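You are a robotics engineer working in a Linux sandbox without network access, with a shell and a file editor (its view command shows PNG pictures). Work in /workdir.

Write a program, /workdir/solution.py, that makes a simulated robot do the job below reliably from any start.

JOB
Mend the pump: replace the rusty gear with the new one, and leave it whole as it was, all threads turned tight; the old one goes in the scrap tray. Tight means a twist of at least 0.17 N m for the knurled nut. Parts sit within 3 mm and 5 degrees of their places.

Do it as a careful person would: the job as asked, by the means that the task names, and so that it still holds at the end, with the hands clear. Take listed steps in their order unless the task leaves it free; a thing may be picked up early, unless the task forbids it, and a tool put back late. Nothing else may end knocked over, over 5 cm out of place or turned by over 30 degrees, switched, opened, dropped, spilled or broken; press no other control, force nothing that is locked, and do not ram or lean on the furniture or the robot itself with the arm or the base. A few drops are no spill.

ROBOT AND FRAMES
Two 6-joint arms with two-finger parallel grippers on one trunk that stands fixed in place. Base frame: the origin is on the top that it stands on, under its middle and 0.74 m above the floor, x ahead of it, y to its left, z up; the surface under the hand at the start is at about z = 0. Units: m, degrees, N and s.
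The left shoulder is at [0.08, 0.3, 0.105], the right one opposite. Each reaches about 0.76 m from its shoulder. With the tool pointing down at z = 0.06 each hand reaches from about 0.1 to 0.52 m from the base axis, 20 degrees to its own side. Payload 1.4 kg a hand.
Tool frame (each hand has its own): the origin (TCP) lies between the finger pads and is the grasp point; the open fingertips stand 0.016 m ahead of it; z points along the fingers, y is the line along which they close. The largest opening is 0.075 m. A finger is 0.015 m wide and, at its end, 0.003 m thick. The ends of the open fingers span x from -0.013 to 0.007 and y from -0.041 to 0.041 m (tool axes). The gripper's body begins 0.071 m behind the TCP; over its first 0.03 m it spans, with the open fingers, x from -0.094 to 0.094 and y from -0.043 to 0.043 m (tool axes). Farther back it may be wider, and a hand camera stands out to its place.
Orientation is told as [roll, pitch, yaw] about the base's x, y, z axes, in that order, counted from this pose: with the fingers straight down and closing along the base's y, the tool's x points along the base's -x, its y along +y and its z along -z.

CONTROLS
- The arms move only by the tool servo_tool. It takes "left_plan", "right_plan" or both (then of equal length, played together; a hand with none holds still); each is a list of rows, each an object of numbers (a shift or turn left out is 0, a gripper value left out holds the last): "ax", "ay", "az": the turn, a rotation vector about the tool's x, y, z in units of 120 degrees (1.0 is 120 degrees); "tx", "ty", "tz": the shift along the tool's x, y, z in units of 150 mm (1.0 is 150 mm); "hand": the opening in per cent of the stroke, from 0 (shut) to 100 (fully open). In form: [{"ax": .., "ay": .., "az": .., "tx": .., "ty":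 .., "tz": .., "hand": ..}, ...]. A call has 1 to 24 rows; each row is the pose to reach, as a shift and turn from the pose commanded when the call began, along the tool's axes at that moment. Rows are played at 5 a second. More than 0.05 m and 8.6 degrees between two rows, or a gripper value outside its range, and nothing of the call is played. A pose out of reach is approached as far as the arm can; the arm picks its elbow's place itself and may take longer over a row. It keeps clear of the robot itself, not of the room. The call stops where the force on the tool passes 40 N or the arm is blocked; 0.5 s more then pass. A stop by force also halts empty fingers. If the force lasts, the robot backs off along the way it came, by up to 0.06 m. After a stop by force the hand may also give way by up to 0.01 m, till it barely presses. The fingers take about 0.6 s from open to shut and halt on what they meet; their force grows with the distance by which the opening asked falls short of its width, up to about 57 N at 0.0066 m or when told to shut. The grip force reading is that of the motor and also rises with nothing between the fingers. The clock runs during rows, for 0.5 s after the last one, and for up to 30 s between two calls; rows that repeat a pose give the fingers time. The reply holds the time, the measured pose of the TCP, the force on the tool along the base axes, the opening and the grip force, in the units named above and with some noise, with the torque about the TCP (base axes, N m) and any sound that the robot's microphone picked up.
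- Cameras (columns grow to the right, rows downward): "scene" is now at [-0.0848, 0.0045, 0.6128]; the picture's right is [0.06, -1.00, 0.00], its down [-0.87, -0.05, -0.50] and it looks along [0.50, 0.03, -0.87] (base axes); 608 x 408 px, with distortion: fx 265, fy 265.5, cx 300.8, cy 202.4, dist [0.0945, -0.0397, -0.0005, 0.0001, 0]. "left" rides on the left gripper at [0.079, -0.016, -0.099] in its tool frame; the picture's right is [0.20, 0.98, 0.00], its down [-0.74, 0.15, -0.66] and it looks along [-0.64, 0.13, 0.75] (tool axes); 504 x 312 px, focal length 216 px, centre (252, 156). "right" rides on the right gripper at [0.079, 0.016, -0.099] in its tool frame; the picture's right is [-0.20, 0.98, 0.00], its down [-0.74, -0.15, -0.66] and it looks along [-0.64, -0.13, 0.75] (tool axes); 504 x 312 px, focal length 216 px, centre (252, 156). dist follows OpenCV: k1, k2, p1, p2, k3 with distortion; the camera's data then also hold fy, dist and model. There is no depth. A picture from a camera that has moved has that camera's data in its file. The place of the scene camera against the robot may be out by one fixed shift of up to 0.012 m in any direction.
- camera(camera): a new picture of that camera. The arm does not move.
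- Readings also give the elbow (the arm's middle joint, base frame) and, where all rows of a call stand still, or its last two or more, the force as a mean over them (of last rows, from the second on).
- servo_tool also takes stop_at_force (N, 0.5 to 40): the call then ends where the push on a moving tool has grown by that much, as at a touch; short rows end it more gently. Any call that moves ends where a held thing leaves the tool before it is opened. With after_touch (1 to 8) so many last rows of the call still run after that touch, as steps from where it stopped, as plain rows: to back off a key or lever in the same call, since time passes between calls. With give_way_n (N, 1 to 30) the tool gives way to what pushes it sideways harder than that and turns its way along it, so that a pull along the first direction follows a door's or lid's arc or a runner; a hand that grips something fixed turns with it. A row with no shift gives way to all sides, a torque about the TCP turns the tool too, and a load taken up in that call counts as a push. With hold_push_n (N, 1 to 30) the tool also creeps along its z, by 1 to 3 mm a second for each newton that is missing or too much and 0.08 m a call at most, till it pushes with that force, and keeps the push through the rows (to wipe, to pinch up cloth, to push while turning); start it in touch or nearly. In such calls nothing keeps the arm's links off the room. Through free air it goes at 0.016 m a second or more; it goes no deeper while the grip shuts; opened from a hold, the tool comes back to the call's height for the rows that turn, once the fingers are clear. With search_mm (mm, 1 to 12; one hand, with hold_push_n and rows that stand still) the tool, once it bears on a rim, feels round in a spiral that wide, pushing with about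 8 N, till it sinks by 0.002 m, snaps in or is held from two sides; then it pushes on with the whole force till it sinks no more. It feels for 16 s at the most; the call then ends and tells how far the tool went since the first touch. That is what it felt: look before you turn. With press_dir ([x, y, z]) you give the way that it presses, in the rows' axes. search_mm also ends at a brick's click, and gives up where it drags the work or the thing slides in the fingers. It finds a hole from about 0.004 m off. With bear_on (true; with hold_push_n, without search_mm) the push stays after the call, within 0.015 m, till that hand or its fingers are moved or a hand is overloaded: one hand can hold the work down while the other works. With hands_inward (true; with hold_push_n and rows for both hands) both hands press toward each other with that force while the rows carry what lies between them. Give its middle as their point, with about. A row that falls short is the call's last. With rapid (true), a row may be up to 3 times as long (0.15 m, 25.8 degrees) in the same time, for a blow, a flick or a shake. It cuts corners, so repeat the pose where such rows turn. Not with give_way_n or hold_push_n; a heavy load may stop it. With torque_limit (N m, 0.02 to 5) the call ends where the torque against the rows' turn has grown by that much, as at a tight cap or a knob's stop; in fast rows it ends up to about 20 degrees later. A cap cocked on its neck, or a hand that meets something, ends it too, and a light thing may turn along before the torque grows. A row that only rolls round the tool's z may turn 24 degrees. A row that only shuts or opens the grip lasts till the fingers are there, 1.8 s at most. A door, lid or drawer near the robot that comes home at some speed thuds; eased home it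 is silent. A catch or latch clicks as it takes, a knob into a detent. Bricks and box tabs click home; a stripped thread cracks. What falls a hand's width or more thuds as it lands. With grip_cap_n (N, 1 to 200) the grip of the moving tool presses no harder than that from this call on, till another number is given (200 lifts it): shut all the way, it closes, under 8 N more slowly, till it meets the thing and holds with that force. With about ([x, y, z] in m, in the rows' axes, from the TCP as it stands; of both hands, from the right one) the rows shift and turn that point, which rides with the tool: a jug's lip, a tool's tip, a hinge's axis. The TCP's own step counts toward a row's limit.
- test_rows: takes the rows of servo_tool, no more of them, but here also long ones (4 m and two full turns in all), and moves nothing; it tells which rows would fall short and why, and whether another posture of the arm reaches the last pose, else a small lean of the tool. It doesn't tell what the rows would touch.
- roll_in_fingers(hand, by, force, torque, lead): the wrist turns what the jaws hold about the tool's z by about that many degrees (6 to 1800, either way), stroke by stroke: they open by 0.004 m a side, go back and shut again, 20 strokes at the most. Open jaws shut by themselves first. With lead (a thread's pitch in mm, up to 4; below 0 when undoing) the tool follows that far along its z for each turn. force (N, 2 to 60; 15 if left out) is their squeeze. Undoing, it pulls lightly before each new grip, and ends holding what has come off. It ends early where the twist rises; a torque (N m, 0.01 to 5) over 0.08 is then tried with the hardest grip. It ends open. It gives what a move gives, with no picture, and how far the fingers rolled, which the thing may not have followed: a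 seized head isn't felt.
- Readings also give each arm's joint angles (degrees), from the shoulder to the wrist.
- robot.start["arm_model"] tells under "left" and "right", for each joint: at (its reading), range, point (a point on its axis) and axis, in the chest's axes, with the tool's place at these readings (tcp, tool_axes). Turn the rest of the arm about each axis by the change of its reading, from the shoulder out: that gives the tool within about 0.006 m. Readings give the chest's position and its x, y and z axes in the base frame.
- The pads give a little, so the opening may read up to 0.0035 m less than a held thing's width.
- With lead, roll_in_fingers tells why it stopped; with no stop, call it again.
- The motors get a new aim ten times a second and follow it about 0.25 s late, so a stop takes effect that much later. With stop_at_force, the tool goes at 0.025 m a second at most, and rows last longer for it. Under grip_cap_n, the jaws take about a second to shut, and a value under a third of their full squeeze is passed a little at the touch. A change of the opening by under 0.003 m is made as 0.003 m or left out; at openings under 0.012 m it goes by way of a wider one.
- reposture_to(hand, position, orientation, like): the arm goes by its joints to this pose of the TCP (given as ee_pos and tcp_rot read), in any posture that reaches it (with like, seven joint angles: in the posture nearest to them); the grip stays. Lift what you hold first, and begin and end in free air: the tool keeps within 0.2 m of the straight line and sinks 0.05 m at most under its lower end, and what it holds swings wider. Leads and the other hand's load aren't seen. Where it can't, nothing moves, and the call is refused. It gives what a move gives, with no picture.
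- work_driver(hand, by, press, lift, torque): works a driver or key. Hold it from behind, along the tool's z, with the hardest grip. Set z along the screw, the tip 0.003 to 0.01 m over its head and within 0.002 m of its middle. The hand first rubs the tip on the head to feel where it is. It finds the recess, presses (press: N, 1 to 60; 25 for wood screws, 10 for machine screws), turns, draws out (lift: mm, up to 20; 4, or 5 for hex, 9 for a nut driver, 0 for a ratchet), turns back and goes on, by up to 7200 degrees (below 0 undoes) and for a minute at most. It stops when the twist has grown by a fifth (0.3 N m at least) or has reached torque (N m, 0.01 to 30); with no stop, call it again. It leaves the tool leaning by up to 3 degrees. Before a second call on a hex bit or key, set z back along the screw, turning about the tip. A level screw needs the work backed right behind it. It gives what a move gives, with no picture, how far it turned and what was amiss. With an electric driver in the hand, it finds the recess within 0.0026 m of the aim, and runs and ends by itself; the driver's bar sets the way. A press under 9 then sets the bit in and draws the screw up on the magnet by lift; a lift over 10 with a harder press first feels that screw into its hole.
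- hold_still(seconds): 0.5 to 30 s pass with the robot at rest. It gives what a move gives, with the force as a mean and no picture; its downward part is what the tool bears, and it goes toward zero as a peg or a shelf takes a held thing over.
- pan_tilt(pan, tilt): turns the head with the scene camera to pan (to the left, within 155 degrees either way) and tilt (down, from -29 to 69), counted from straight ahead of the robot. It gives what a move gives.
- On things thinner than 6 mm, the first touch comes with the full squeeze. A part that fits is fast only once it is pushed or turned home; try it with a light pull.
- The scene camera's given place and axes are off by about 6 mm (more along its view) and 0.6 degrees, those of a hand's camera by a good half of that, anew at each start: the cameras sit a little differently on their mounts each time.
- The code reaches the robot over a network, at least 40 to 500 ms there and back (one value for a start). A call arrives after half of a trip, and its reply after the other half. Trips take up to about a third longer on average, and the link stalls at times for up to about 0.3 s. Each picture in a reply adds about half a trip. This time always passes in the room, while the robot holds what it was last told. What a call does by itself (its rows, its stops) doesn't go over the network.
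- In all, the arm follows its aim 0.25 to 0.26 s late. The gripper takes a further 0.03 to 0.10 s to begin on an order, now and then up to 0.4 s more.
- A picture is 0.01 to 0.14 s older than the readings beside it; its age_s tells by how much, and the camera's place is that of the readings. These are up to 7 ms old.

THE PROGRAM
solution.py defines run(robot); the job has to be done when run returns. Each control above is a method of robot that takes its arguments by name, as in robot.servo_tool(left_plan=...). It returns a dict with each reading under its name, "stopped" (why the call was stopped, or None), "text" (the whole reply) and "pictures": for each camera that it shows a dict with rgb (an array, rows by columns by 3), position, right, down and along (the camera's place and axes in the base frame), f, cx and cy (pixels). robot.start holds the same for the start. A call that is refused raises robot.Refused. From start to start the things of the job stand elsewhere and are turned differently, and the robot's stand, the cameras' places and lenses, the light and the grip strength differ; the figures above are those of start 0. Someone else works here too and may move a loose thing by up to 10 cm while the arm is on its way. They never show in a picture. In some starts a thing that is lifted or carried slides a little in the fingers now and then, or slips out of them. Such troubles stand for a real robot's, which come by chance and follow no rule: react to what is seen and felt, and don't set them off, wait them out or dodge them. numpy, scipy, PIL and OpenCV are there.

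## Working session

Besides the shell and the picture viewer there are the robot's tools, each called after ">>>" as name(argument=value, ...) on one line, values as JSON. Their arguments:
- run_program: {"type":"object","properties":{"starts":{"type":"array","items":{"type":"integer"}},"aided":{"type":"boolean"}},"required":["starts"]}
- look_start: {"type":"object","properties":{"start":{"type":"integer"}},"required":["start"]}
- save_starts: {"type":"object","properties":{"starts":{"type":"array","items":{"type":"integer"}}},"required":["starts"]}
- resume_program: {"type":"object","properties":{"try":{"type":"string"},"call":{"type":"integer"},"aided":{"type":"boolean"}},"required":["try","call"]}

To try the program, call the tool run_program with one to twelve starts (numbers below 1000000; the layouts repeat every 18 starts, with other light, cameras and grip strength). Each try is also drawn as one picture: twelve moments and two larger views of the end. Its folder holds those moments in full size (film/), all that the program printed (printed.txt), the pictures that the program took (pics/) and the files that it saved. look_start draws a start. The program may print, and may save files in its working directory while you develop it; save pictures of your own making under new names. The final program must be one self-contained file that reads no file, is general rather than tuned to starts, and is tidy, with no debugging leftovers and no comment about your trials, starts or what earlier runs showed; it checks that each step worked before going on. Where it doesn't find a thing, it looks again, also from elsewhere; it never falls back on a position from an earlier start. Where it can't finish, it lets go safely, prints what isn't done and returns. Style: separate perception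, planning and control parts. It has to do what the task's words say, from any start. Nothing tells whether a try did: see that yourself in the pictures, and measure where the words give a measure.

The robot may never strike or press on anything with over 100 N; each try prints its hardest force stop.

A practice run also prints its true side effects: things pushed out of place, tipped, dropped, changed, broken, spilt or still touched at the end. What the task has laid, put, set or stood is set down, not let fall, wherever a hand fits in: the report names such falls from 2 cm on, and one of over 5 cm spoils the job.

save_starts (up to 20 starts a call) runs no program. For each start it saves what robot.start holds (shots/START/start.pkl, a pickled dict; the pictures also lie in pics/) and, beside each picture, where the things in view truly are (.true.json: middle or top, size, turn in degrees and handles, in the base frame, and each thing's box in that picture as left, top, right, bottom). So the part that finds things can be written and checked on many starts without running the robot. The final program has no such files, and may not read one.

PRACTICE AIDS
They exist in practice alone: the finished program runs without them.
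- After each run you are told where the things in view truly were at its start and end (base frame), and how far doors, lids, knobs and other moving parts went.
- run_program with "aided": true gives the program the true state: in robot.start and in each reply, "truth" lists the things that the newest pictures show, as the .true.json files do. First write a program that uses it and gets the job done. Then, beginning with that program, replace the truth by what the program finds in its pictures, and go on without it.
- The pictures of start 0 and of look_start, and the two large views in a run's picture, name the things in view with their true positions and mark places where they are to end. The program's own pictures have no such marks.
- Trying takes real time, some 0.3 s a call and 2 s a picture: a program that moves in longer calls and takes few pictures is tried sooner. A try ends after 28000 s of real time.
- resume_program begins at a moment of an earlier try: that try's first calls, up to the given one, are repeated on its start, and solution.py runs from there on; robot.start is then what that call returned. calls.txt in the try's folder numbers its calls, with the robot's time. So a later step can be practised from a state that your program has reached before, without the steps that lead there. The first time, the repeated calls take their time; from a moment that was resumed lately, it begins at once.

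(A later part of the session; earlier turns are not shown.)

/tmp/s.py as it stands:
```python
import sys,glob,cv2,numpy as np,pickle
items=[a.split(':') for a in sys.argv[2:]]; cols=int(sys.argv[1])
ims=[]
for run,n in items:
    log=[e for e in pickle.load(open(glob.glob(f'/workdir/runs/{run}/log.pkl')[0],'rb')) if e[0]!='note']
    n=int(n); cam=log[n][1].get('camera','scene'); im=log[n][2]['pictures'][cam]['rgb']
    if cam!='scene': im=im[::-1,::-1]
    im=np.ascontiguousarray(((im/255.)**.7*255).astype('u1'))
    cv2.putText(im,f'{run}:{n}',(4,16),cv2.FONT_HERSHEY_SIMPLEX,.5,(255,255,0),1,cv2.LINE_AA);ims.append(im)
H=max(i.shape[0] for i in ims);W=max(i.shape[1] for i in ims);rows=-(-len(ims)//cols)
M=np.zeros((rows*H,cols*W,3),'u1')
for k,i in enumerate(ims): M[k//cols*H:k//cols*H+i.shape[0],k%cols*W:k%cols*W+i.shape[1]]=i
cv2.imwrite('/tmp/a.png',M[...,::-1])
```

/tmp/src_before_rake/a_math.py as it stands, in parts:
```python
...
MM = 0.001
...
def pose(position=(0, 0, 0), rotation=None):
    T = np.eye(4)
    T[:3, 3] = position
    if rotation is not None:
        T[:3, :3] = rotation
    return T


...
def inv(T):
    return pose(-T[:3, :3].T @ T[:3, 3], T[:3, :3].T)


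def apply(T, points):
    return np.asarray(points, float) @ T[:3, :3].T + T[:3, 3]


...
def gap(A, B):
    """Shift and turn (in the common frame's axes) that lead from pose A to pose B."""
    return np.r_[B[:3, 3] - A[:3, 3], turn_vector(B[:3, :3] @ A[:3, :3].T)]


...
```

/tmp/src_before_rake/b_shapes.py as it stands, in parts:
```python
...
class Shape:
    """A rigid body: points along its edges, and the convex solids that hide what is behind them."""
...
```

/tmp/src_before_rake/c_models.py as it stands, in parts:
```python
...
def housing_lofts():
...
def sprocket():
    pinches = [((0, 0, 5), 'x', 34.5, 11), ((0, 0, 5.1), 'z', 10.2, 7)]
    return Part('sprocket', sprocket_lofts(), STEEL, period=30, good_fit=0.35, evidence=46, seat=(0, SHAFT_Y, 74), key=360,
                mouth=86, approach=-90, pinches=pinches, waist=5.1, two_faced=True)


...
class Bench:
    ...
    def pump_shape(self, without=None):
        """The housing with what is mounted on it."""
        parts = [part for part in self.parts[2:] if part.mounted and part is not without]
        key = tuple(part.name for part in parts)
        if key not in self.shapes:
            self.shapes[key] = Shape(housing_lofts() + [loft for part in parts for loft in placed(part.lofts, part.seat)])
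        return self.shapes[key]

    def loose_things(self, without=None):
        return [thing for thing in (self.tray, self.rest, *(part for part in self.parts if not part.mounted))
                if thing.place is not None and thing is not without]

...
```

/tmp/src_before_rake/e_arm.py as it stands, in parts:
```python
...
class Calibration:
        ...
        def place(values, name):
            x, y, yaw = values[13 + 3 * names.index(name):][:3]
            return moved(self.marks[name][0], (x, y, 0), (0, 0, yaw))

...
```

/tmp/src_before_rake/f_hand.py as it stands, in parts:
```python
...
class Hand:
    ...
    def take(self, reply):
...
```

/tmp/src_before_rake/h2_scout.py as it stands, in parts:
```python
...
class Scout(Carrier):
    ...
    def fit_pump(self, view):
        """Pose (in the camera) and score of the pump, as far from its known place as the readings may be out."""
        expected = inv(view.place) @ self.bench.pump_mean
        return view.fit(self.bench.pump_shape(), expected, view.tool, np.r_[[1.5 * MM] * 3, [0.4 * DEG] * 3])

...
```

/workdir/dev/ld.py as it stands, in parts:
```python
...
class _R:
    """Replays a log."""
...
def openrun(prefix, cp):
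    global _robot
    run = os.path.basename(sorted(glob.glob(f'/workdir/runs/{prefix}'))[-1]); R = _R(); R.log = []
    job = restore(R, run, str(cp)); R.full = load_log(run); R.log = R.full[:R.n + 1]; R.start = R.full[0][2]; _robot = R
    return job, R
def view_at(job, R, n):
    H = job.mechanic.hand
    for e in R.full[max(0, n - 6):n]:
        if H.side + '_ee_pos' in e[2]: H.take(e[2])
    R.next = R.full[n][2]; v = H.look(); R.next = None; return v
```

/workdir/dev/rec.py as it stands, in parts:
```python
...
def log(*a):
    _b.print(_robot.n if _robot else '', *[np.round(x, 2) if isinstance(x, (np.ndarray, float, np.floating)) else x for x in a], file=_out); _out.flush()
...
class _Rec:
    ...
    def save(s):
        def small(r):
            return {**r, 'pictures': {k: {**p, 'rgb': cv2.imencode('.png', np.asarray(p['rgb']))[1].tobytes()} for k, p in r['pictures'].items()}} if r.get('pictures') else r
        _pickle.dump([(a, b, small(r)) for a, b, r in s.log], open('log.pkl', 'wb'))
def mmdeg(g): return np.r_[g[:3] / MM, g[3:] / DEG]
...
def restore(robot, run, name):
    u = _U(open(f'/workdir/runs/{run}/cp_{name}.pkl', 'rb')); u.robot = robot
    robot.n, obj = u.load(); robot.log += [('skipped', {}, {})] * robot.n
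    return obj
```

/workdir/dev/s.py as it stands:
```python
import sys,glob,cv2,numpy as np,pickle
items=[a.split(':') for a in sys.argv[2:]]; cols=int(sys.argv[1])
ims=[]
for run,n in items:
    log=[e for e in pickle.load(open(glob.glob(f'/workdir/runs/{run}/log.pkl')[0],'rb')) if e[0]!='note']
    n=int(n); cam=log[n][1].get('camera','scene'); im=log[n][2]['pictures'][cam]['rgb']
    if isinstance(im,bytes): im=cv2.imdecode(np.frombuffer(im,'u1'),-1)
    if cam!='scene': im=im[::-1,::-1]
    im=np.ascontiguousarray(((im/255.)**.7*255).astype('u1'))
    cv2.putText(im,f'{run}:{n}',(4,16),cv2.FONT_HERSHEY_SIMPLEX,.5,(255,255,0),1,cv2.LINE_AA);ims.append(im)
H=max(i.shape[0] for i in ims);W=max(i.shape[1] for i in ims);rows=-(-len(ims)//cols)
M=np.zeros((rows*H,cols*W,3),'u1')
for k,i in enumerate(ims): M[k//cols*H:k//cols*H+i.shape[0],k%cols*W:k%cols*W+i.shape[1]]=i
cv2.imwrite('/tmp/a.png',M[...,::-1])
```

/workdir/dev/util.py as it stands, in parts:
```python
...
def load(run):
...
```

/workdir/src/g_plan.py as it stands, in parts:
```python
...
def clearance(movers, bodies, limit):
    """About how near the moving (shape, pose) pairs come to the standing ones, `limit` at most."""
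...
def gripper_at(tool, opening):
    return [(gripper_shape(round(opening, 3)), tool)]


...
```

```bash
cd /workdir; python3 dev/summ.py 043 | cut -c1-330 | awk '/start50|start53/{p=1} /start51|start18|start44/{p=0} p' | head -50
```

```text
043_start50 220:blocked 
   269 inj first nut z100.47 -> (238,117,0 y-21 t90) (229,214,0 y-80 t0) | 282:1.99 grip(p0 l76) 292:1.8 grip(p0 l76) 
   299 TROUBLE the fingers missed the first nut 309:1.82 grip(p0 l77) 
   318 TROUBLE the fingers missed the first nut 334:0.99 388:0.08 392:0.49 402:0.0 422:0.4 439:0.19 464:0.0 468:0.32 523:0.1 grip(p0 l70) 533:0.52 543:1.09 grip(p0 l52) 565:0.0 633:0.12 669:0.14 683:0.3 687:0.09 712:0.0 774:0.16 
   2909 TROUBLE the hand cannot get at the first nut 2921:0.75 2925:0.13 2929:-0.02 2941:0.0 3008:0.78 3058:-0.0 grip(p0 l72) 3099:0.89 3103:0.59 3113:0.3 3175:0.0 3192:0.17 3255:0.14 3310:0.19 
   5835 TROUBLE the hand cannot get at the first nut 5846:0.96 5850:0.06 5866:0.28 5870:0.36 5915:0.0 5948:0.19 grip(p0 l48) 6027:0.0 6037:1.1 grip(p0 l51) 6049:0.0 6053:0.18 6063:0.0 6132:0.08 6138:-0.1 6174:0.21 6209:0.0 6213:0.12 
   8433 TROUBLE the hand cannot get at the first nut 8445:1.08 grip(p0 l49) 8514:0.76 8532:0.2 8536:1.2 grip(p0 l50) 8546:1.14 grip(p0 l54) 8556:1.23 grip(p0 l54) 8568:0.0 8578:1.3 grip(p0 l52) 8590:0.27 8600:0.73 8604:0.1 8627:0.0 8671:0.68 8691:0.0 8695:0.19 8709:0.18 
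   8790 TROUBLE the first nut does not stay put 8800:0.0 8810:0.46 8846:0.22 8850:-0.04 8884:0.19 8932:1.43 grip(p1 l129) 
   8941 TROUBLE the fingers missed the first nut 8953:0.95 8957:0.58 8967:0.18 8981:0.0 8993:0.4 9009:3.09 9109:0.45 9131:0.69 9167:0.0 9177:0.62 9181:0.28 9198:0.0 9212:0.19 9216:0.3 9248:-0.61 grip(p0 l82) 
   9307 TROUBLE the hand was stopped on its way 9317:0.64 9347:0.4 9370:0.0 9388:0.0 9403:0.27 9423:0.25 9461:0.03 9515:0.16 
   9519 TROUBLE the hand cannot get at the second nut 9531:0.96 9535:-0.01 9569:-0.03 9573:0.38 9627:0.15 9657:0.15 9683:0.51 9695:0.35 9699:0.2 grip(p0 l48) 9770:0.32 9791:-0.02 9805:0.0 9813:0.33 9836:0.52 9871:0.77 9890:0.05 grip(p0 l85) 
   9943 TROUBLE the hand was stopped on its way 9961:1.14 grip(p0 l48) 9977:0.0 10018:0.24 10034:0.04 10071:0.4 10098:0.28 
   10166 TROUBLE the second nut is not to be found 10243:0.19 10247:0.18 10261:0.7 10265:0.04 10282:0.18 grip(p0 l142) 10360:0.0 10364:0.0 10431:0.1 10437:-0.07 10451:0.62 10459:0.16 10463:0.26 10477:0.37 grip(p0 l65) 10561:0.24 10571:1.04 grip(p0 l49) 10595:0.84 10603:0.35 10646:0.18 10682:0.07 10696:0.69 10719:0.48 grip(p0 l85
   10785 TROUBLE the hand was stopped on its way 10817:0.0 10844:0.15 10872:0.44 10891:0.14 10910:0.63 10928:0.38 10986:0.26 grip(p0 l68) 11000:0.89 11004:0.29 11014:0.28 11018:0.07 11058:0.24 11075:0.72 11138:0.68 11165:0.0 11180:0.13 11195:0.22 11209:0.12 11253:0.16 grip(p0 l74) 
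   11263 TROUBLE the hand was stopped on its way 
   11263 GIVE UP screw on the second nut
043_start53 
   62 inj first nut z77.86 -> (247,160,0 y63 t0) (340,50,61 y-90 t0) | 72:2.19 116:too 179:1.39 199:blocked 261:blocked 
   284 inj first nut z106.72 -> (280,164,8 y-30 t180) (236,44,0 y4 t0) | 297:1.66 grip(p0 l131) 307:1.81 317:1.72 327:1.91 337:1.88 347:1.77 
   347 TROUBLE the first nut does not stay put 357:1.75 367:1.82 
   371 TROUBLE the first nut has moved 381:1.67 391:1.86 
   395 TROUBLE the first nut has moved 405:1.73 415:1.88 425:1.74 435:1.6 445:1.86 
   449 TROUBLE the first nut has moved 459:1.71 469:1.91 479:1.89 489:1.71 499:1.75 509:1.69 
   509 TROUBLE the first nut does not stay put 519:1.8 529:1.76 539:1.78 549:1.77 559:1.78 569:1.6 
   569 TROUBLE the first nut does not stay put 579:1.67 grip(p0 l132) 
   583 TROUBLE the first nut has moved 
   583 GIVE UP screw on the first nut
```

```bash
cd /workdir && awk '$1>=269 && $1<=340' runs/043_start50/log.txt | cut -c1-220 | grep -v travelled | head -60; echo; awk '$1>=284 && $1<=320' runs/043_start53/log.txt | cut -c1-220 | grep -v travelled; python3 dev/s.py 3 043_start50:282 043_start50:296 043_start50:309 043_start53:297 043_start53:299 043_start53:309
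```

```text
269 SLIPPED first nut 0.0 [357.48 197.72 100.47] 
269 TROUBLE 1 screw on the first nut | the first nut slipped from the fingers | screw_on > put_in > travel > inject > check_hold
269 CHECKPOINT t1 call 269
272    pump 0.62 [-0.43  0.88 -0.61 -0.03  0.24 -0.11]
272    rise first nut 5.24 0.11 0.07 T:(238,117,0 y-21 t90) (229,214,0 y-80 t0)
274    pump 0.58 [ 0.2   0.57 -0.35 -0.06  0.03 -0.13]
274    rise first nut 2.73 0.11 0.06 T:(238,117,0 y-21 t90) (229,214,0 y-80 t0)
276    hunt view 0.57 T:(238,117,0 y-21 t90) (229,214,0 y-80 t0)
278    hunt view 0.6 T:(238,117,0 y-21 t90) (229,214,0 y-80 t0)
278    lead 0 2.81 [254.22 117.68  15.52] 84.98
280    hunt view 0.64 T:(238,117,0 y-21 t90) (229,214,0 y-80 t0)
282    hunt view 0.61 T:(238,117,0 y-21 t90) (229,214,0 y-80 t0)
282    CLOSE first nut 1.99 [252.38 113.51  11.1 ] 88.0 69.18
282 grip first nut pinch 0 lean 75.93 tool tilt 19.12 heading -18.48 o 40.5
284    spot first nut fallen 0.32 [239.95 118.32  11.47 120.41  88.33] [-1.25  0.61  0.79  0.59  0.13  0.15] T:(238,117,0 y-21 t90) (229,214,0 y-80 t0)
286    hunt view 0.62 T:(238,117,0 y-21 t90) (229,214,0 y-80 t0)
288    hunt view 0.58 T:(238,117,0 y-21 t90) (229,214,0 y-80 t0)
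288    lead 0 1.57 [252.03 113.64  12.24] 87.8
290    hunt view 0.63 T:(238,117,0 y-21 t90) (229,214,0 y-80 t0)
292    hunt view 0.62 T:(238,117,0 y-21 t90) (229,214,0 y-80 t0)
292    CLOSE first nut 1.8 [252.05 113.48  11.69] 88.18 70.43
292 grip first nut pinch 0 lean 76.11 tool tilt 19.12 heading -18.25 o 40.5
294    spot first nut fallen 0.39 [239.62 117.98  11.92 120.44  88.87] [-1.23  0.35  0.61  0.42  0.58  0.22] T:(238,117,0 y-21 t90) (229,214,0 y-80 t0)
296    spot first nut fallen 0.37 [239.46 116.73  12.17 120.    88.97] [-0.16 -1.25  0.25 -0.24  0.19  0.05] T:(238,117,0 y-21 t90) (229,214,0 y-80 t0)
296    settled [ 0.45 -0.21 -3.11  0.31  0.01  0.1 ] 0
297 at grip [ -2.14   1.97 -12.35   0.18   0.69   0.34]
298 closed on first nut 0.0 30.2
299 TROUBLE 2 screw on the first nut | the fingers missed the first nut | screw_on > put_in > fetch > pick_up > close_on
299 CHECKPOINT t2 call 299
303    hunt view 0.61 T:(236,125,0 y-29 t90) (229,214,0 y-80 t0)
305    hunt view 0.59 T:(236,125,0 y-29 t90) (229,214,0 y-80 t0)
305    lead 0 1.56 [252.85 121.24  12.94] 73.03
307    hunt view 0.64 T:(236,125,0 y-29 t90) (229,214,0 y-80 t0)
309    hunt view 0.6 T:(236,125,0 y-29 t90) (229,214,0 y-80 t0)
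309    CLOSE first nut 1.82 [250.49 121.64  11.59] 89.11 59.18
309 grip first nut pinch 0 lean 77.08 tool tilt 19.12 heading -27.85 o 40.5
311    spot first nut fallen 0.38 [239.57 128.53  11.91 111.29  89.56] [-0.54  0.97  0.5   0.7   0.12 -0.1 ] T:(236,125,0 y-29 t90) (229,214,0 y-80 t0)
313    spot first nut fallen 0.4 [239.63 127.51  12.63 110.09  89.15] [ 0.06 -1.01  0.72 -0.36 -0.26 -0.47] T:(236,125,0 y-29 t90) (229,214,0 y-80 t0)
315    settled [ 1.03 -1.47  2.03 -0.32 -0.29  0.03] 1
316 at grip [-1.94  2.33 -9.21 -0.18  0.92  0.37]
317 closed on first nut 0.0 30.6
318 TROUBLE 3 screw on the first nut | the fingers missed the first nut | screw_on > put_in > fetch > pick_up > close_on
318 CHECKPOINT t3 call 318
322    hunt view 0.64 T:(241,155,0 y-31 t90) (229,214,0 y-80 t0)
324    hunt view 0.59 T:(241,155,0 y-31 t90) (229,214,0 y-80 t0)
324    lead 0 0.56 [250.57 184.27   9.86] 36.72
324    lead 0 0.39 [232.99 197.7   33.67] 7.73
324    lead 0 0.17 [321.84 168.53   5.29] 59.32
324    lead 0 0.0 [258.   153.03  15.06] 73.78
326    hunt view 0.59 T:(241,155,0 y-31 t90) (229,214,0 y-80 t0)
328    hunt view 0.59 T:(241,155,0 y-31 t90) (229,214,0 y-80 t0)
330    hunt view 0.57 T:(241,155,0 y-31 t90) (229,214,0 y-80 t0)
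330    lead 1 1.37 [257.5  152.48  19.54] 66.08
332    hunt view 0.66 T:(241,155,0 y-31 t90) (229,214,0 y-80 t0)
334    hunt view 0.61 T:(241,155,0 y-31 t90) (229,214,0 y-80 t0)
334    CLOSE first nut 0.99 [261.05 157.12  18.  ] 110.79 -29.46
334    lead 1 0.81 [261.86 154.63  10.97] 78.5
334    lead 1 0.7 [259.27 161.45  25.72] 108.05
334    lead 1 0.29 [244.97 183.58  13.61] 21.45
338    hunt view 0.0 T:(241,155,0 y-31 t90) (229,214,0 y-80 t0)

284 SLIPPED first nut 0.0 [331.7  150.15 106.72] 
284 TROUBLE 2 screw on the first nut | the first nut slipped from the fingers | screw_on > put_in > travel > inject > check_hold
284 CHECKPOINT t2 call 284
287    pump 0.5 [ 0.05  0.51 -0.85  0.05  0.13 -0.09]
287    rise first nut -0.67 0.02 0.05 T:(280,164,8 y-30 t180) (236,44,0 y4 t0)
289    pump 0.49 [ 0.39  0.51 -0.63  0.13 -0.08 -0.16]
289    rise first nut 12.01 0.42 0.12 T:(280,164,8 y-30 t180) (236,44,0 y4 t0)
291    hunt view 0.48 T:(280,164,8 y-30 t180) (236,44,0 y4 t0)
293    hunt view 0.52 T:(280,164,8 y-30 t180) (236,44,0 y4 t0)
293    lead 0 2.02 [279.94 166.35  20.27] 179.77
295    hunt view 0.52 T:(280,164,8 y-30 t180) (236,44,0 y4 t0)
297    hunt view 0.6 T:(280,164,8 y-30 t180) (236,44,0 y4 t0)
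297    CLOSE first nut 1.66 [280.06 166.64  20.18] 176.65 -54.26
297 grip first nut pinch 0 lean 130.63 tool tilt 47.05 heading -73.39 o 40.5
299    spot first nut fallen 0.33 [279.95 165.93  31.66  39.88 177.75] [ 0.21 -0.09 -0.46 -1.26  0.07 -0.06] T:(280,164,8 y-30 t180) (236,44,0 y4 t0)
301    hunt view 0.49 T:(280,164,8 y-30 t180) (236,44,0 y4 t0)
303    hunt view 0.58 T:(280,164,8 y-30 t180) (236,44,0 y4 t0)
303    lead 0 1.84 [281.88 165.57  15.74] 22.46
305    hunt view 0.52 T:(280,164,8 y-30 t180) (236,44,0 y4 t0)
307    hunt view 0.6 T:(280,164,8 y-30 t180) (236,44,0 y4 t0)
307    CLOSE first nut 1.81 [282.08 164.53  15.26] 26.09 -177.6
307 grip first nut pinch 0 lean 0.09 tool tilt 26.0 heading -53.38 o 40.5
309    spot first nut fallen 0.32 [ 285.17  159.38    6.09 -178.2    26.73] [-0.05 -0.93  1.56 -0.53 -0.37 -0.16] T:(280,164,8 y-30 t180) (236,44,0 y4 t0)
311    hunt view 0.48 T:(280,164,8 y-30 t180) (236,44,0 y4 t0)
313    hunt view 0.58 T:(280,164,8 y-30 t180) (236,44,0 y4 t0)
313    lead 0 1.73 [281.88 165.38  15.53] 22.53
315    hunt view 0.52 T:(280,164,8 y-30 t180) (236,44,0 y4 t0)
317    hunt view 0.59 T:(280,164,8 y-30 t180) (236,44,0 y4 t0)
317    CLOSE first nut 1.72 [282.95 161.75   8.95] 23.81 -2.3
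317 grip first nut pinch 0 lean 0.19 tool tilt 24.0 heading -56.63 o 40.5
319    spot first nut fallen 0.24 [ 287.04  156.43    2.75 -178.3    26.06] [ 1.44 -1.28  4.74 -1.72 -1.48  0.11] T:(280,164,8 y-30 t180) (236,44,0 y4 t0)
```

View /tmp/a.png

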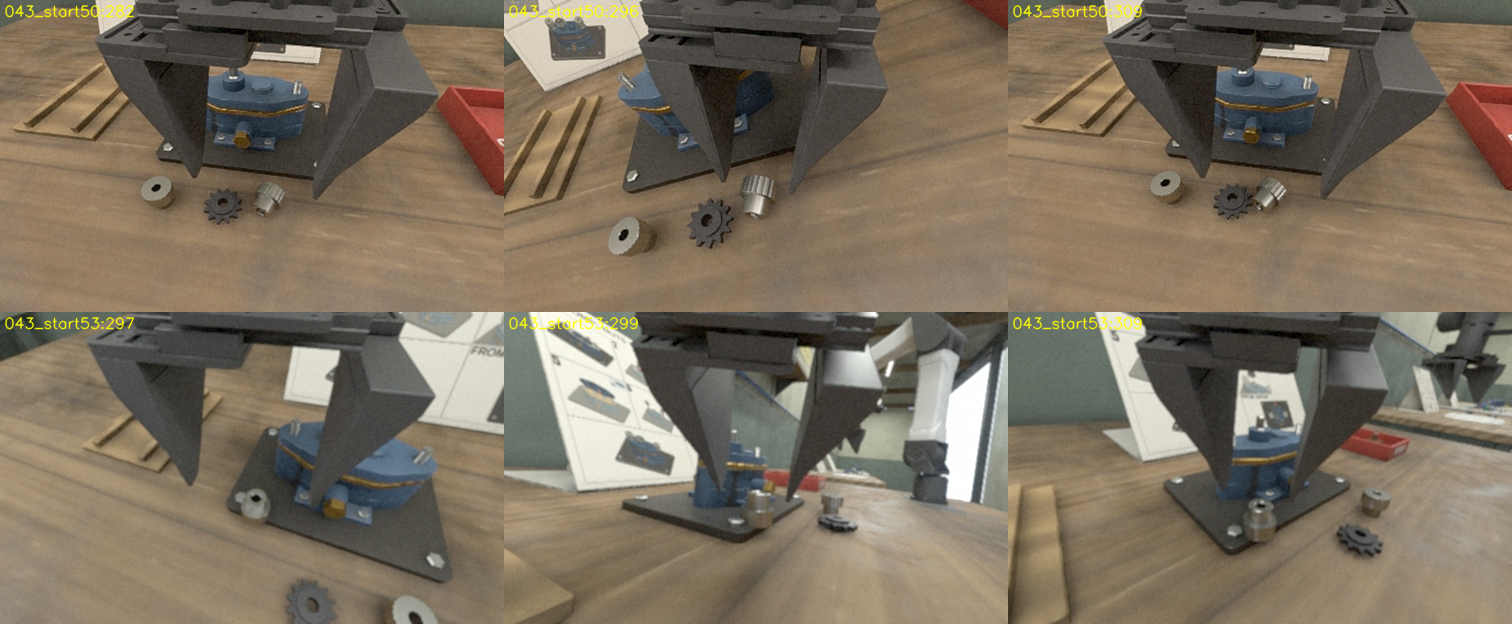

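```bash
cd /workdir && cat > /tmp/t.py <<'E'
exec(open('/workdir/dev/ld.py').read())
job, R = openrun('043_start50','t1')
B = job.bench
print({t.name: np.round(t.place[:3,3]/MM) for t in B.loose_things()})
last=None
for n,(a,b,r) in enumerate(R.full[:700]):
    for t in r.get('truth') or []:
        if 'sprocket' in t['name'] and 'centre' in t:
            c = tuple(np.round(np.array(t['centre'][:2])*1e3))
            if last is None or np.abs(np.array(c)-last).max()>1: print(n, c, t['tilt']); last=np.array(c)
E
OMP_NUM_THREADS=1 python3 /tmp/t.py; awk '$1>=335 && $1<=345' runs/043_start50/log.txt | cut -c1-200; grep STOP runs/043_start50/log.txt | cut -c1-170 | awk '{k=$0; sub(/^[0-9]+ /,"",k); gsub(/[0-9.]+/,"",k); c[k]++} END{for(k in c) print c[k], k}'; cut -d' ' -f4 runs/043_start50/calls.txt | sort | uniq -c; cat dev/bench.py
```

```text
{'scrap tray': array([ 370., -167.,    2.]), 'ribbed rest': array([388., 384.,   0.]), 'rusty gear': array([ 344., -150.,    6.]), 'second nut': array([245., 211.,  -0.]), 'sprocket': array([247., 151.,   1.])}
0 (np.float64(340.0), np.float64(165.0)) 0
23 (np.float64(345.0), np.float64(162.0)) 2
24 (np.float64(231.0), np.float64(152.0)) 1
26 (np.float64(233.0), np.float64(153.0)) 1
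27 (np.float64(232.0), np.float64(156.0)) 1
317 (np.float64(230.0), np.float64(188.0)) 0
337 travelled 11 rows [ -2.94  -1.98 -10.21   0.68   0.54  -0.27]
338    hunt view 0.0 T:(241,155,0 y-31 t90) (229,214,0 y-80 t0)
339 travelled 8 rows [-0.36  0.31 -5.38  0.45  0.23  0.04]
340    hunt view 0.0 T:(241,155,0 y-31 t90) (229,214,0 y-80 t0)
340    lead 2 0.43 [244.66 181.82  11.82] 21.2
340    lead 2 0.14 [ 362.9  -181.77   15.18] 65.51
341 travelled 8 rows [-0.94  2.33  2.31 -0.06  0.29  0.18]
342    hunt view 0.0 T:(241,155,0 y-31 t90) (229,214,0 y-80 t0)
343 travelled 8 rows [ 1.5   0.07 -1.86 -0.03 -0.27  0.03]
344    hunt view 0.68 T:(241,155,0 y-31 t90) (229,214,0 y-80 t0)
344    lead 3 0.15 [ 364.48 -142.73   11.06] 68.91
344    lead 3 0.11 [ 374.11 -184.     17.27] 120.17
345 travelled 12 rows [ 0.86 -3.46 -7.51 -0.07  0.74 -0.21]
1 STOP left hand out of reach, approached as far as the arm can: row  (row : joint  at its end ( is at the shoulder); short by  m and  degrees)
7 STOP left hand out of reach, approached as far as the arm can: row  (row : the arm would meet the robot's body; short by  m and  degrees)
   1573 camera
     21 pan_tilt
      6 reposture_to
   1874 servo_tool
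   7792 test_rows
"""Offline benchmark of Hunt.identify on all logged close looks."""
exec(open('/workdir/dev/ld.py').read())
import re, time
def fix(job):
    for p in job.bench.parts:
        fresh = [q for q in Bench().parts if q.name == p.name][0]
        for k in vars(fresh):
            if k in ('marked', 'evidence', 'shape', 'lofts') or k not in vars(p): setattr(p, k, getattr(fresh, k))
def cases(pattern, name):
    for f in sorted(glob.glob(f'/workdir/runs/{pattern}/log.txt')):
        run = f.split('/')[-2]; cp = None; views = []; count = 0
        for l in open(f):
            w = l.split()
            if len(w) < 3: continue
            if w[1] == 'CHECKPOINT': cp = w[2]; views = []
            if 'hunt view' in l: views.append(int(w[0])); truth = l
            if w[1] == 'CLOSE' and name in l:
                part = ' '.join(w[2:]).split(' [')[0].rsplit(' ', 1)[0]; worth = float(' '.join(w[2:]).split(' [')[0].rsplit(' ', 1)[1])
                point = np.array(re.search(r'\[([^\]]*)\]', l).group(1).split(), float) * MM
                T = [np.array(m, float) for m in re.findall(r'\((-?\d+),(-?\d+),(-?\d+) y(-?\d+) t(\d+)\)', truth)]
                count += 1
                if count <= 14: yield run, cp, part, views[-6:], point, worth, T
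def evaluate(pattern, name, only=None):
    cache = {}
    for run, cp, pname, calls, point, old, truths in cases(pattern, name):
        if (run, cp) not in cache: cache = {(run, cp): openrun(run, cp)}
        job, R = cache[run, cp]; fix(job); M = job.mechanic; B = M.bench
        part = [p for p in B.parts if p.name == pname][0]; part.mounted = False; part.misses = []
        near = [t for t in truths if np.hypot(*(t[:2] - point[:2] / MM)) < 28]
        if only is not None and bool(near) != only: continue
        hunt = Hunt(part, B)
        for n in calls:
            view = view_at(job, R, n); T, score = M.fit_pump(view); B.pump.place = view.place @ T if score > 0.42 else B.pump_mean; hunt.add(view)
        t = time.time(); w, T = hunt.identify(point)
        tilt = tilt_of(T) / DEG; tt = near[0][4] if near else None
        err = None if tt is None else min(abs(tilt - tt), abs(180 - tilt - tt) if part.two_faced else 999)
        print(f'{run}:{calls[-1]} {pname} old {old:.2f} new {w:.2f} tilt {tilt:.0f} true {tt}', 'FALSE' if tt is None else 'BAD' if err > 10 else '', f'{time.time() - t:.1f}s', flush=True)
if len(sys.argv) > 2: evaluate(sys.argv[1], sys.argv[2])
```

```bash
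cd /workdir && grep 'STOP' runs/043_start50/log.txt | cut -c1-60 | head -3; awk '$1>=150 && $1<=420' runs/043_start50/log.txt | grep 'travelled\|at grip' | awk '{printf "%s%s:%s ", $1, substr($2,1,1), $0~/\[/ ? substr($0, index($0,"[")) : ""; print ""}' | awk '{gsub(/[\[\]]/," "); printf "%s z%s | ", $1, $4} END{print ""}'; sed -n 295,299p runs/043_start50/calls.txt; python3 - <<'E'
import pickle, numpy as np
L=[e for e in pickle.load(open('/workdir/runs/043_start50/log.pkl','rb')) if e[0]!='note']
for n in (293,295,297,298,314,315,316,317,337,339):
    a,kw,r=L[n]; print(n,a,len(kw.get('left_plan',[])), r.get('left_ee_pos'), r.get('left_force'), r.get('left_joint angles'), [l for l in r['text'].split('\n') if 'heard' in l or 'reach' in l])
E
python3 dev/s.py 3 043_start50:294 043_start50:313 043_start50:334
```

```text
5861 STOP left hand out of reach, approached as far as the a
8901 STOP left hand out of reach, approached as far as the a
9304 STOP left hand out of reach, approached as far as the a
156t: z0.1 | 165t: z-6.1 | 167t: z-4.19 | 169t: z-2.8 | 171t: z-0.7 | 173t: z1.34 | 175t: z0.76 | 181a: z-1.12 | 185t: z2.26 | 198t: z-2.06 | 204a: z0.22 | 208t: z1.05 | 230t: z-0.38 | 236a: z-0.43 | 240t: z4.06 | 258t: z-0.44 | 264a: z-0.26 | 271t: z1.6 | 273t: z-1.7 | 275t: z-0.9 | 277t: z-1.38 | 279t: z1.64 | 281t: z-1.17 | 283t: z-0.02 | 285t: z-1.76 | 287t: z0.71 | 289t: z0.54 | 291t: z-1.21 | 293t: z0.67 | 297a: z-12.35 | 302t: z-1.25 | 304t: z2.08 | 306t: z0.47 | 308t: z0.25 | 310t: z-2.46 | 316a: z-9.21 | 321t: z-0.73 | 323t: z-0.66 | 325t: z0.66 | 327t: z0.03 | 329t: z0.08 | 331t: z-0.93 | 333t: z-1.09 | 337t: z-10.21 | 339t: z-5.38 | 341t: z2.31 | 343t: z-1.86 | 345t: z-7.51 | 347t: z-3.85 | 349t: z2.33 | 351t: z-0.54 | 355t: z-0.56 | 357t: z0.11 | 359t: z-3.56 | 361t: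 z1.72 | 364t: z0.07 | 366t: z0.39 | 368t: z1.46 | 370t: z0.48 | 374t: z-0.56 | 376t: z-0.89 | 385t: z-3.11 | 387t: z2.23 | 389t: z1.47 | 391t: z1.36 | 393t: z2.46 | 395t: z-0.64 | 399t: z-0.55 | 401t: z1.43 | 405t: z0.16 | 407t: z-0.58 | 409t: z-3.35 | 411t: z-2.69 | 415t: z0.98 | 417t: z0.82 | 419t: z-4.15 | 
295 627.1 s servo_tool
296 627.4 s camera
297 629.2 s servo_tool
298 630.8 s servo_tool
299 632.4 s servo_tool
293 servo_tool 7 [0.2531, 0.1072, 0.068] [0.4, 0.4, 1.8] [44.8, 29.5, 0.0, 87.0, 84.6, 96.6, 27.4] []
295 servo_tool 4 [0.2493, 0.1148, 0.047] [0.2, -1.1, 1.9] [44.0, 29.5, 0.0, 92.2, 79.9, 96.3, 26.9] []
297 servo_tool 4 [0.2499, 0.1174, 0.042] [0.9, -5.2, 9.1] [44.0, 29.2, 0.0, 93.6, 78.3, 96.9, 26.8] []
298 servo_tool 2 [0.25, 0.1222, 0.0474] [0.9, -2.3, 11.2] [43.6, 28.3, 0.0, 93.9, 79.1, 97.6, 26.7] []
314 servo_tool 2 [0.2457, 0.1238, 0.0397] [2.3, 0.0, 2.3] [46.5, 27.7, 0.0, 96.6, 76.3, 99.6, 19.2] []
315 servo_tool 2 [0.2456, 0.125, 0.0397] [2.2, -5.1, -1.2] [46.1, 27.3, 0.0, 97.0, 75.9, 99.2, 19.1] []
316 servo_tool 4 [0.2472, 0.1257, 0.0365] [0.0, -6.4, 8.9] [46.3, 26.8, 0.0, 98.2, 74.4, 100.1, 19.0] []
317 servo_tool 2 [0.2474, 0.1297, 0.0439] [0.1, -3.4, 11.6] [45.9, 25.6, 0.0, 98.2, 75.5, 100.4, 18.7] []
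337 servo_tool 12 [0.3356, -0.1309, 0.104] [0.3, -1.1, 0.8] [60.0, 60.0, 0.0, 18.4, 85.0, 89.4, -34.7] []
339 servo_tool 9 [0.3143, -0.1433, 0.1] [1.6, -4.4, 0.4] [56.9, 59.7, 0.0, 20.1, 83.8, 88.2, 32.4] []
```

View /tmp/a.png

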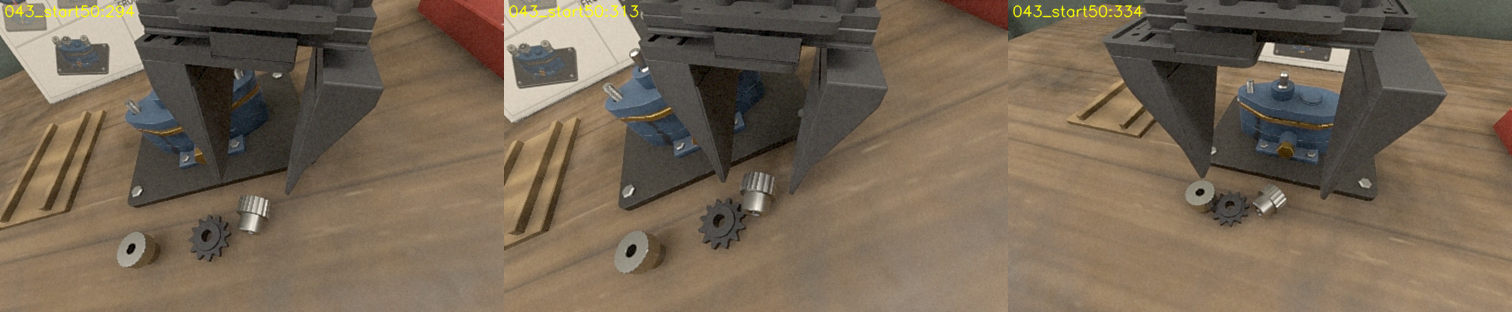

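```bash
cd /workdir && cat > /tmp/t.py <<'E'
exec(open('/workdir/dev/ld.py').read())
job, R = openrun('043_start50','t1')
B = job.bench; M = job.mechanic; H = M.hand
for n in (295,297,298,315,316,317):
    r = R.full[n][2]; H.take(r)
    g = gripper_at(H.pose, H.opening)
    tips = [apply(H.pose, [1*MM, s*H.opening/2, 16*MM])/MM for s in (-1,1)]
    print(n, H.force, H.moment, np.round(H.pose[:3,3]/MM,1), np.round(tips,1).tolist(), 'pump', round(clearance(g, [(B.pump_shape(), B.pump_mean)], 0.05)/MM,1), 'spr', round(clearance(g, [(B.sprocket.shape, B.sprocket.place)], 0.05)/MM,1))
print(B.pump_mean[:3,3]/MM)
v = view_at(job, R, 296); T, s = M.fit_pump(v); print(s, mmdeg(gap(B.pump_mean, v.place @ T)))
H.take(R.full[297][2]); P = apply(inv(H.pose) @ v.place @ T, B.pump_shape().skin)/MM
print('pump points in tool frame, highest:'); print(np.round(P[np.argsort(P[:,2])[:6]]))
E
OMP_NUM_THREADS=1 python3 /tmp/t.py
```

```text
295 [ 0.2 -1.1  1.9] [0.05 0.02 0.01] [260.2 103.2  41.3] [[250.6, 89.7, 21.2], [263.9, 127.0, 31.6]] pump 12.4 spr 20.8
297 [ 0.9 -5.2  9.1] [-0.09 -0.8  -0.28] [260.7 105.5  36.4] [[251.4, 92.1, 16.2], [264.7, 129.3, 26.8]] pump 10.4 spr 16.7
298 [ 0.9 -2.3 11.2] [ 0.08 -0.1   0.05] [260.2 109.7  41.8] [[257.6, 115.0, 27.0], [257.6, 115.0, 27.0]] pump 14.3 spr 22.3
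315 [ 2.2 -5.1 -1.2] [0.08 0.01 0.01] [256.4 112.7  34.5] [[244.7, 101.3, 14.3], [264.4, 135.6, 25.0]] pump 10.8 spr 14.1
316 [ 0.  -6.4  8.9] [-0.04 -1.02 -0.4 ] [258.  113.3  31.6] [[246.7, 101.9, 11.1], [266.4, 136.0, 22.1]] pump 10.0 spr 12.6
317 [ 0.1 -3.4 11.6] [-0.02 -0.16  0.07] [257.5 116.5  39. ] [[256.1, 122.2, 24.1], [256.1, 122.2, 24.1]] pump 16.1 spr 15.0
[354.85730526 146.27230412   0.        ]
0.6750370433226224 [-1.05268571 -0.62121891  0.79399523  0.18517652 -0.17527323 -0.08264698]
pump points in tool frame, highest:
[[-85.  30. -50.]
 [-83.  29. -49.]
 [-86.  31. -49.]
 [-81.  29. -49.]
 [-85.  34. -49.]
 [-79.  30. -48.]]
```

```bash
cd /workdir && cat > /tmp/t.py <<'E'
exec(open('/workdir/dev/ld.py').read())
rows=[]
for d in sorted(glob.glob('/workdir/runs/04[0-3]_start*')+glob.glob('/workdir/runs/037_start*')):
    run=os.path.basename(d)
    cps=sorted(glob.glob(d+'/cp_*.pkl'), key=os.path.getmtime)
    cp=os.path.basename(cps[min(3,len(cps)-1)])[3:-4]
    R=_R(); R.log=[]; job=restore(R,run,cp)
    B=job.bench; H=job.mechanic.hand
    if B.pump_mean is None: continue
    skin=apply(B.pump_mean, Shape(housing_lofts()).skin)
    L=[e for e in pickle.load(open(d+'/log.pkl','rb')) if e[0]!='note']
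    for n,(a,kw,r) in enumerate(L):
        if a!='servo_tool' or 'left_plan' not in kw or n<16: continue
        H.take(r); P=apply(inv(H.pose),skin)/MM
        m=(P[:,0]<-55)&(P[:,0]>-100)&(np.abs(P[:,1])<75)&(P[:,2]<-36)
        if m.any():
            p=P[m][P[m][:,2].argmin()]
            rows.append((p[2],run,n,np.round(p),round(H.opening/MM),H.force,H.moment))
rows.sort(key=lambda r:r[0])
for r in rows[:26]: print(*r[1:])
E
OMP_NUM_THREADS=1 python3 /tmp/t.py; python3 - <<'E'
from PIL import Image
import glob
f=sorted(glob.glob('/workdir/runs/043_start50/film/*'))
print(f[:3], Image.open(f[0]).size)
a=Image.open('/workdir/start0/pics/000_scene.png'); print(a.size)
b=Image.open(f[0]); w,h=b.size
c=b.crop((int(w*0.75),0,w,int(h*0.5))); c=c.resize((c.width*4,c.height*4),Image.LANCZOS).point(lambda v:min(255,int(v*2.0))); c.save('/tmp/a.png')
E
```

```text
['/workdir/runs/043_start50/film/00_0s.png', '/workdir/runs/043_start50/film/01_297s.png', '/workdir/runs/043_start50/film/02_1026s.png'] (640, 400)
(608, 408)Traceback (most recent call last):
  File "/tmp/t.py", line 6, in <module>
    cp=os.path.basename(cps[min(3,len(cps)-1)])[3:-4]
                        ~~~^^^^^^^^^^^^^^^^^^^
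IndexError: list index out of range
```

View /tmp/a.png

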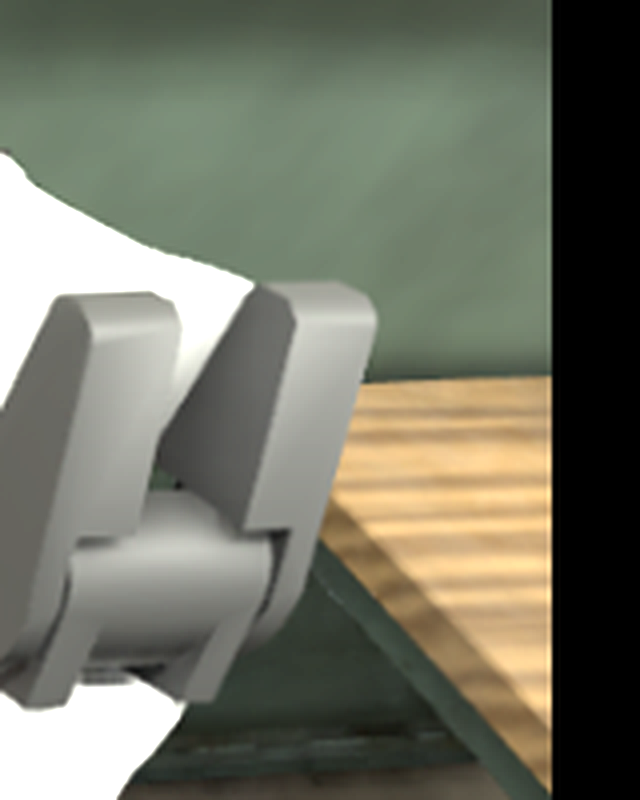

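```bash
cd /workdir && sed -i "s|    cp=os.path.basename|    if not cps: continue\n    cp=os.path.basename|" /tmp/t.py && OMP_NUM_THREADS=1 python3 /tmp/t.py
```

```text
037_start34 350 [-96. -75. -69.] 40 [ 2.4 -1.4 -0.7] [-0.04  0.   -0.02]
037_start34 349 [-96. -75. -69.] 23 [ 0.1  1.2 -1.5] [-0.09  0.03  0.02]
037_start34 348 [-97. -75. -68.] 23 [0.2 2.9 4.9] [ 0.13 -0.06 -0.06]
037_start34 347 [-95. -73. -65.] 23 [1.7 0.9 3.6] [ 0.13 -0.01 -0.08]
037_start35 262 [-100.   -8.  -61.] 50 [ 1.9 -2.3  2.3] [-0.04  0.01 -0.02]
037_start35 261 [-99.  -8. -60.] 66 [-0.2 -0.2  2. ] [-0.04  0.05  0.07]
043_start18 547 [-99.  48. -58.] 25 [0.2 0.5 2.4] [-0.06 -0.04  0.06]
043_start18 546 [-97.  46. -57.] 40 [0.5 0.5 2.4] [-0.02  0.05  0.04]
043_start49 331 [-100.   24.  -56.] 23 [0.3 0.4 3.7] [ 0.15 -0.06 -0.01]
043_start49 332 [-100.   24.  -56.] 23 [-0.6  1.   0. ] [0.02 0.03 0.02]
043_start49 333 [-100.   25.  -56.] 41 [ 1.4 -0.4 -1.4] [0.03 0.03 0.  ]
043_start49 330 [-100.   24.  -55.] 23 [1.1 0.5 2.5] [ 0.14 -0.11  0.  ]
043_start53 280 [-99.   7. -55.] 23 [-0.2 -0.7  2.7] [-0.04 -0.04  0.04]
043_start53 279 [-99.   7. -55.] 41 [ 0.1 -0.2  2.8] [-0.03  0.1   0.04]
037_start34 346 [-99. -74. -52.] 23 [0.2 0.1 0.9] [0.1  0.04 0.04]
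043_start50 8941 [-99.  72. -52.] 32 [-0.4 -1.2 -1.2] [0.01 0.04 0.04]
043_start48 454 [-98. -67. -52.] 23 [-0.3  1.2  9.9] [ 0.87 -0.87  0.19]
043_start50 8942 [-99.  72. -52.] 32 [-0.1  1.   0.6] [ 0.04 -0.03  0.03]
043_start48 453 [-98. -67. -51.] 23 [-1.1 -0.1  4.6] [ 0.52 -0.55  0.16]
043_start50 8940 [-99.  72. -51.] 6 [-0.3 -2.2 -0.7] [0.08 0.07 0.05]
043_start48 456 [-99. -68. -51.] 41 [ 0.  -0.5 -0.4] [ 0.04 -0.02  0.02]
043_start48 455 [-99. -67. -51.] 23 [ 1.4  0.1 -0.4] [0.06 0.03 0.02]
043_start50 8939 [-98.  73. -51.] 32 [ 0.4 -3.3  0.2] [0.11 0.08 0.07]
043_start50 318 [-88.  39. -50.] 40 [-1.5 -3.9  8.9] [-0.2  -0.95 -0.32]
043_start50 319 [-89.  39. -49.] 40 [-0.7  0.5 -0.2] [ 0.05  0.03 -0.01]
043_start50 316 [-85.  41. -49.] 41 [ 0.  -6.4  8.9] [-0.04 -1.02 -0.4 ]
```

```bash
cd /workdir && sed -i 's/m=(P\[:,0\]<-55)&(P\[:,0\]>-100)&(np.abs(P\[:,1\])<75)&(P\[:,2\]<-36)/m=(P[:,0]<14)\&(P[:,0]>-93)\&(np.abs(P[:,1])<68)\&(P[:,2]<-38)/; s/rows\[:26\]/rows[:22]/' /tmp/t.py && OMP_NUM_THREADS=1 python3 /tmp/t.py
```

```text
037_start34 350 [-93. -63. -60.] 40 [ 2.4 -1.4 -0.7] [-0.04  0.   -0.02]
037_start34 349 [-93. -63. -60.] 23 [ 0.1  1.2 -1.5] [-0.09  0.03  0.02]
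037_start34 348 [-93. -63. -60.] 23 [0.2 2.9 4.9] [ 0.13 -0.06 -0.06]
037_start34 347 [-93. -64. -58.] 23 [1.7 0.9 3.6] [ 0.13 -0.01 -0.08]
037_start33 346 [-37. -67. -53.] 23 [ 2.   1.5 -2.9] [-0.01 -0.04 -0.01]
037_start33 344 [-39. -68. -51.] 41 [2.2 1.6 3.7] [ 0.11 -0.06 -0.11]
037_start33 345 [-36. -67. -51.] 23 [-0.4  0.7  2.8] [ 0.02 -0.06 -0.11]
037_start33 327 [-34. -67. -50.] 33 [0.3 1.3 1.7] [-0.03  0.04 -0.02]
037_start33 326 [-34. -68. -50.] 23 [-0.1  0.9  1.5] [-0.06  0.14 -0.01]
037_start33 328 [-34. -67. -50.] 33 [-0.6  0.8 -0.6] [0.01 0.   0.  ]
043_start50 318 [-88.  39. -50.] 40 [-1.5 -3.9  8.9] [-0.2  -0.95 -0.32]
043_start50 319 [-89.  39. -49.] 40 [-0.7  0.5 -0.2] [ 0.05  0.03 -0.01]
043_start50 316 [-85.  41. -49.] 41 [ 0.  -6.4  8.9] [-0.04 -1.02 -0.4 ]
043_start50 299 [-87.  30. -49.] 40 [-1.2 -2.3  8. ] [-0.12 -0.8  -0.25]
043_start51 356 [-89. -31. -49.] 40 [-0.9  1.1  9.1] [-0.53 -0.89  0.11]
043_start51 357 [-88. -28. -49.] 23 [0.2 1.8 9.2] [0.   0.08 0.02]
043_start50 297 [-86.  31. -49.] 41 [ 0.9 -5.2  9.1] [-0.09 -0.8  -0.28]
043_start50 315 [-86.  42. -48.] 41 [ 2.2 -5.1 -1.2] [0.08 0.01 0.01]
043_start50 314 [-85.  42. -48.] 41 [2.3 0.  2.3] [-0.01 -0.01  0.04]
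043_start50 300 [-88.  31. -48.] 40 [-2.1  1.8 -0.7] [-0.05 -0.02  0.02]
043_start18 130 [-89. -68. -48.] 24 [2.9 2.2 9.6] [ 0.14  0.07 -0.03]
043_start18 129 [-88. -68. -48.] 24 [1.5 0.9 5.2] [ 0.05  0.14 -0.07]
```

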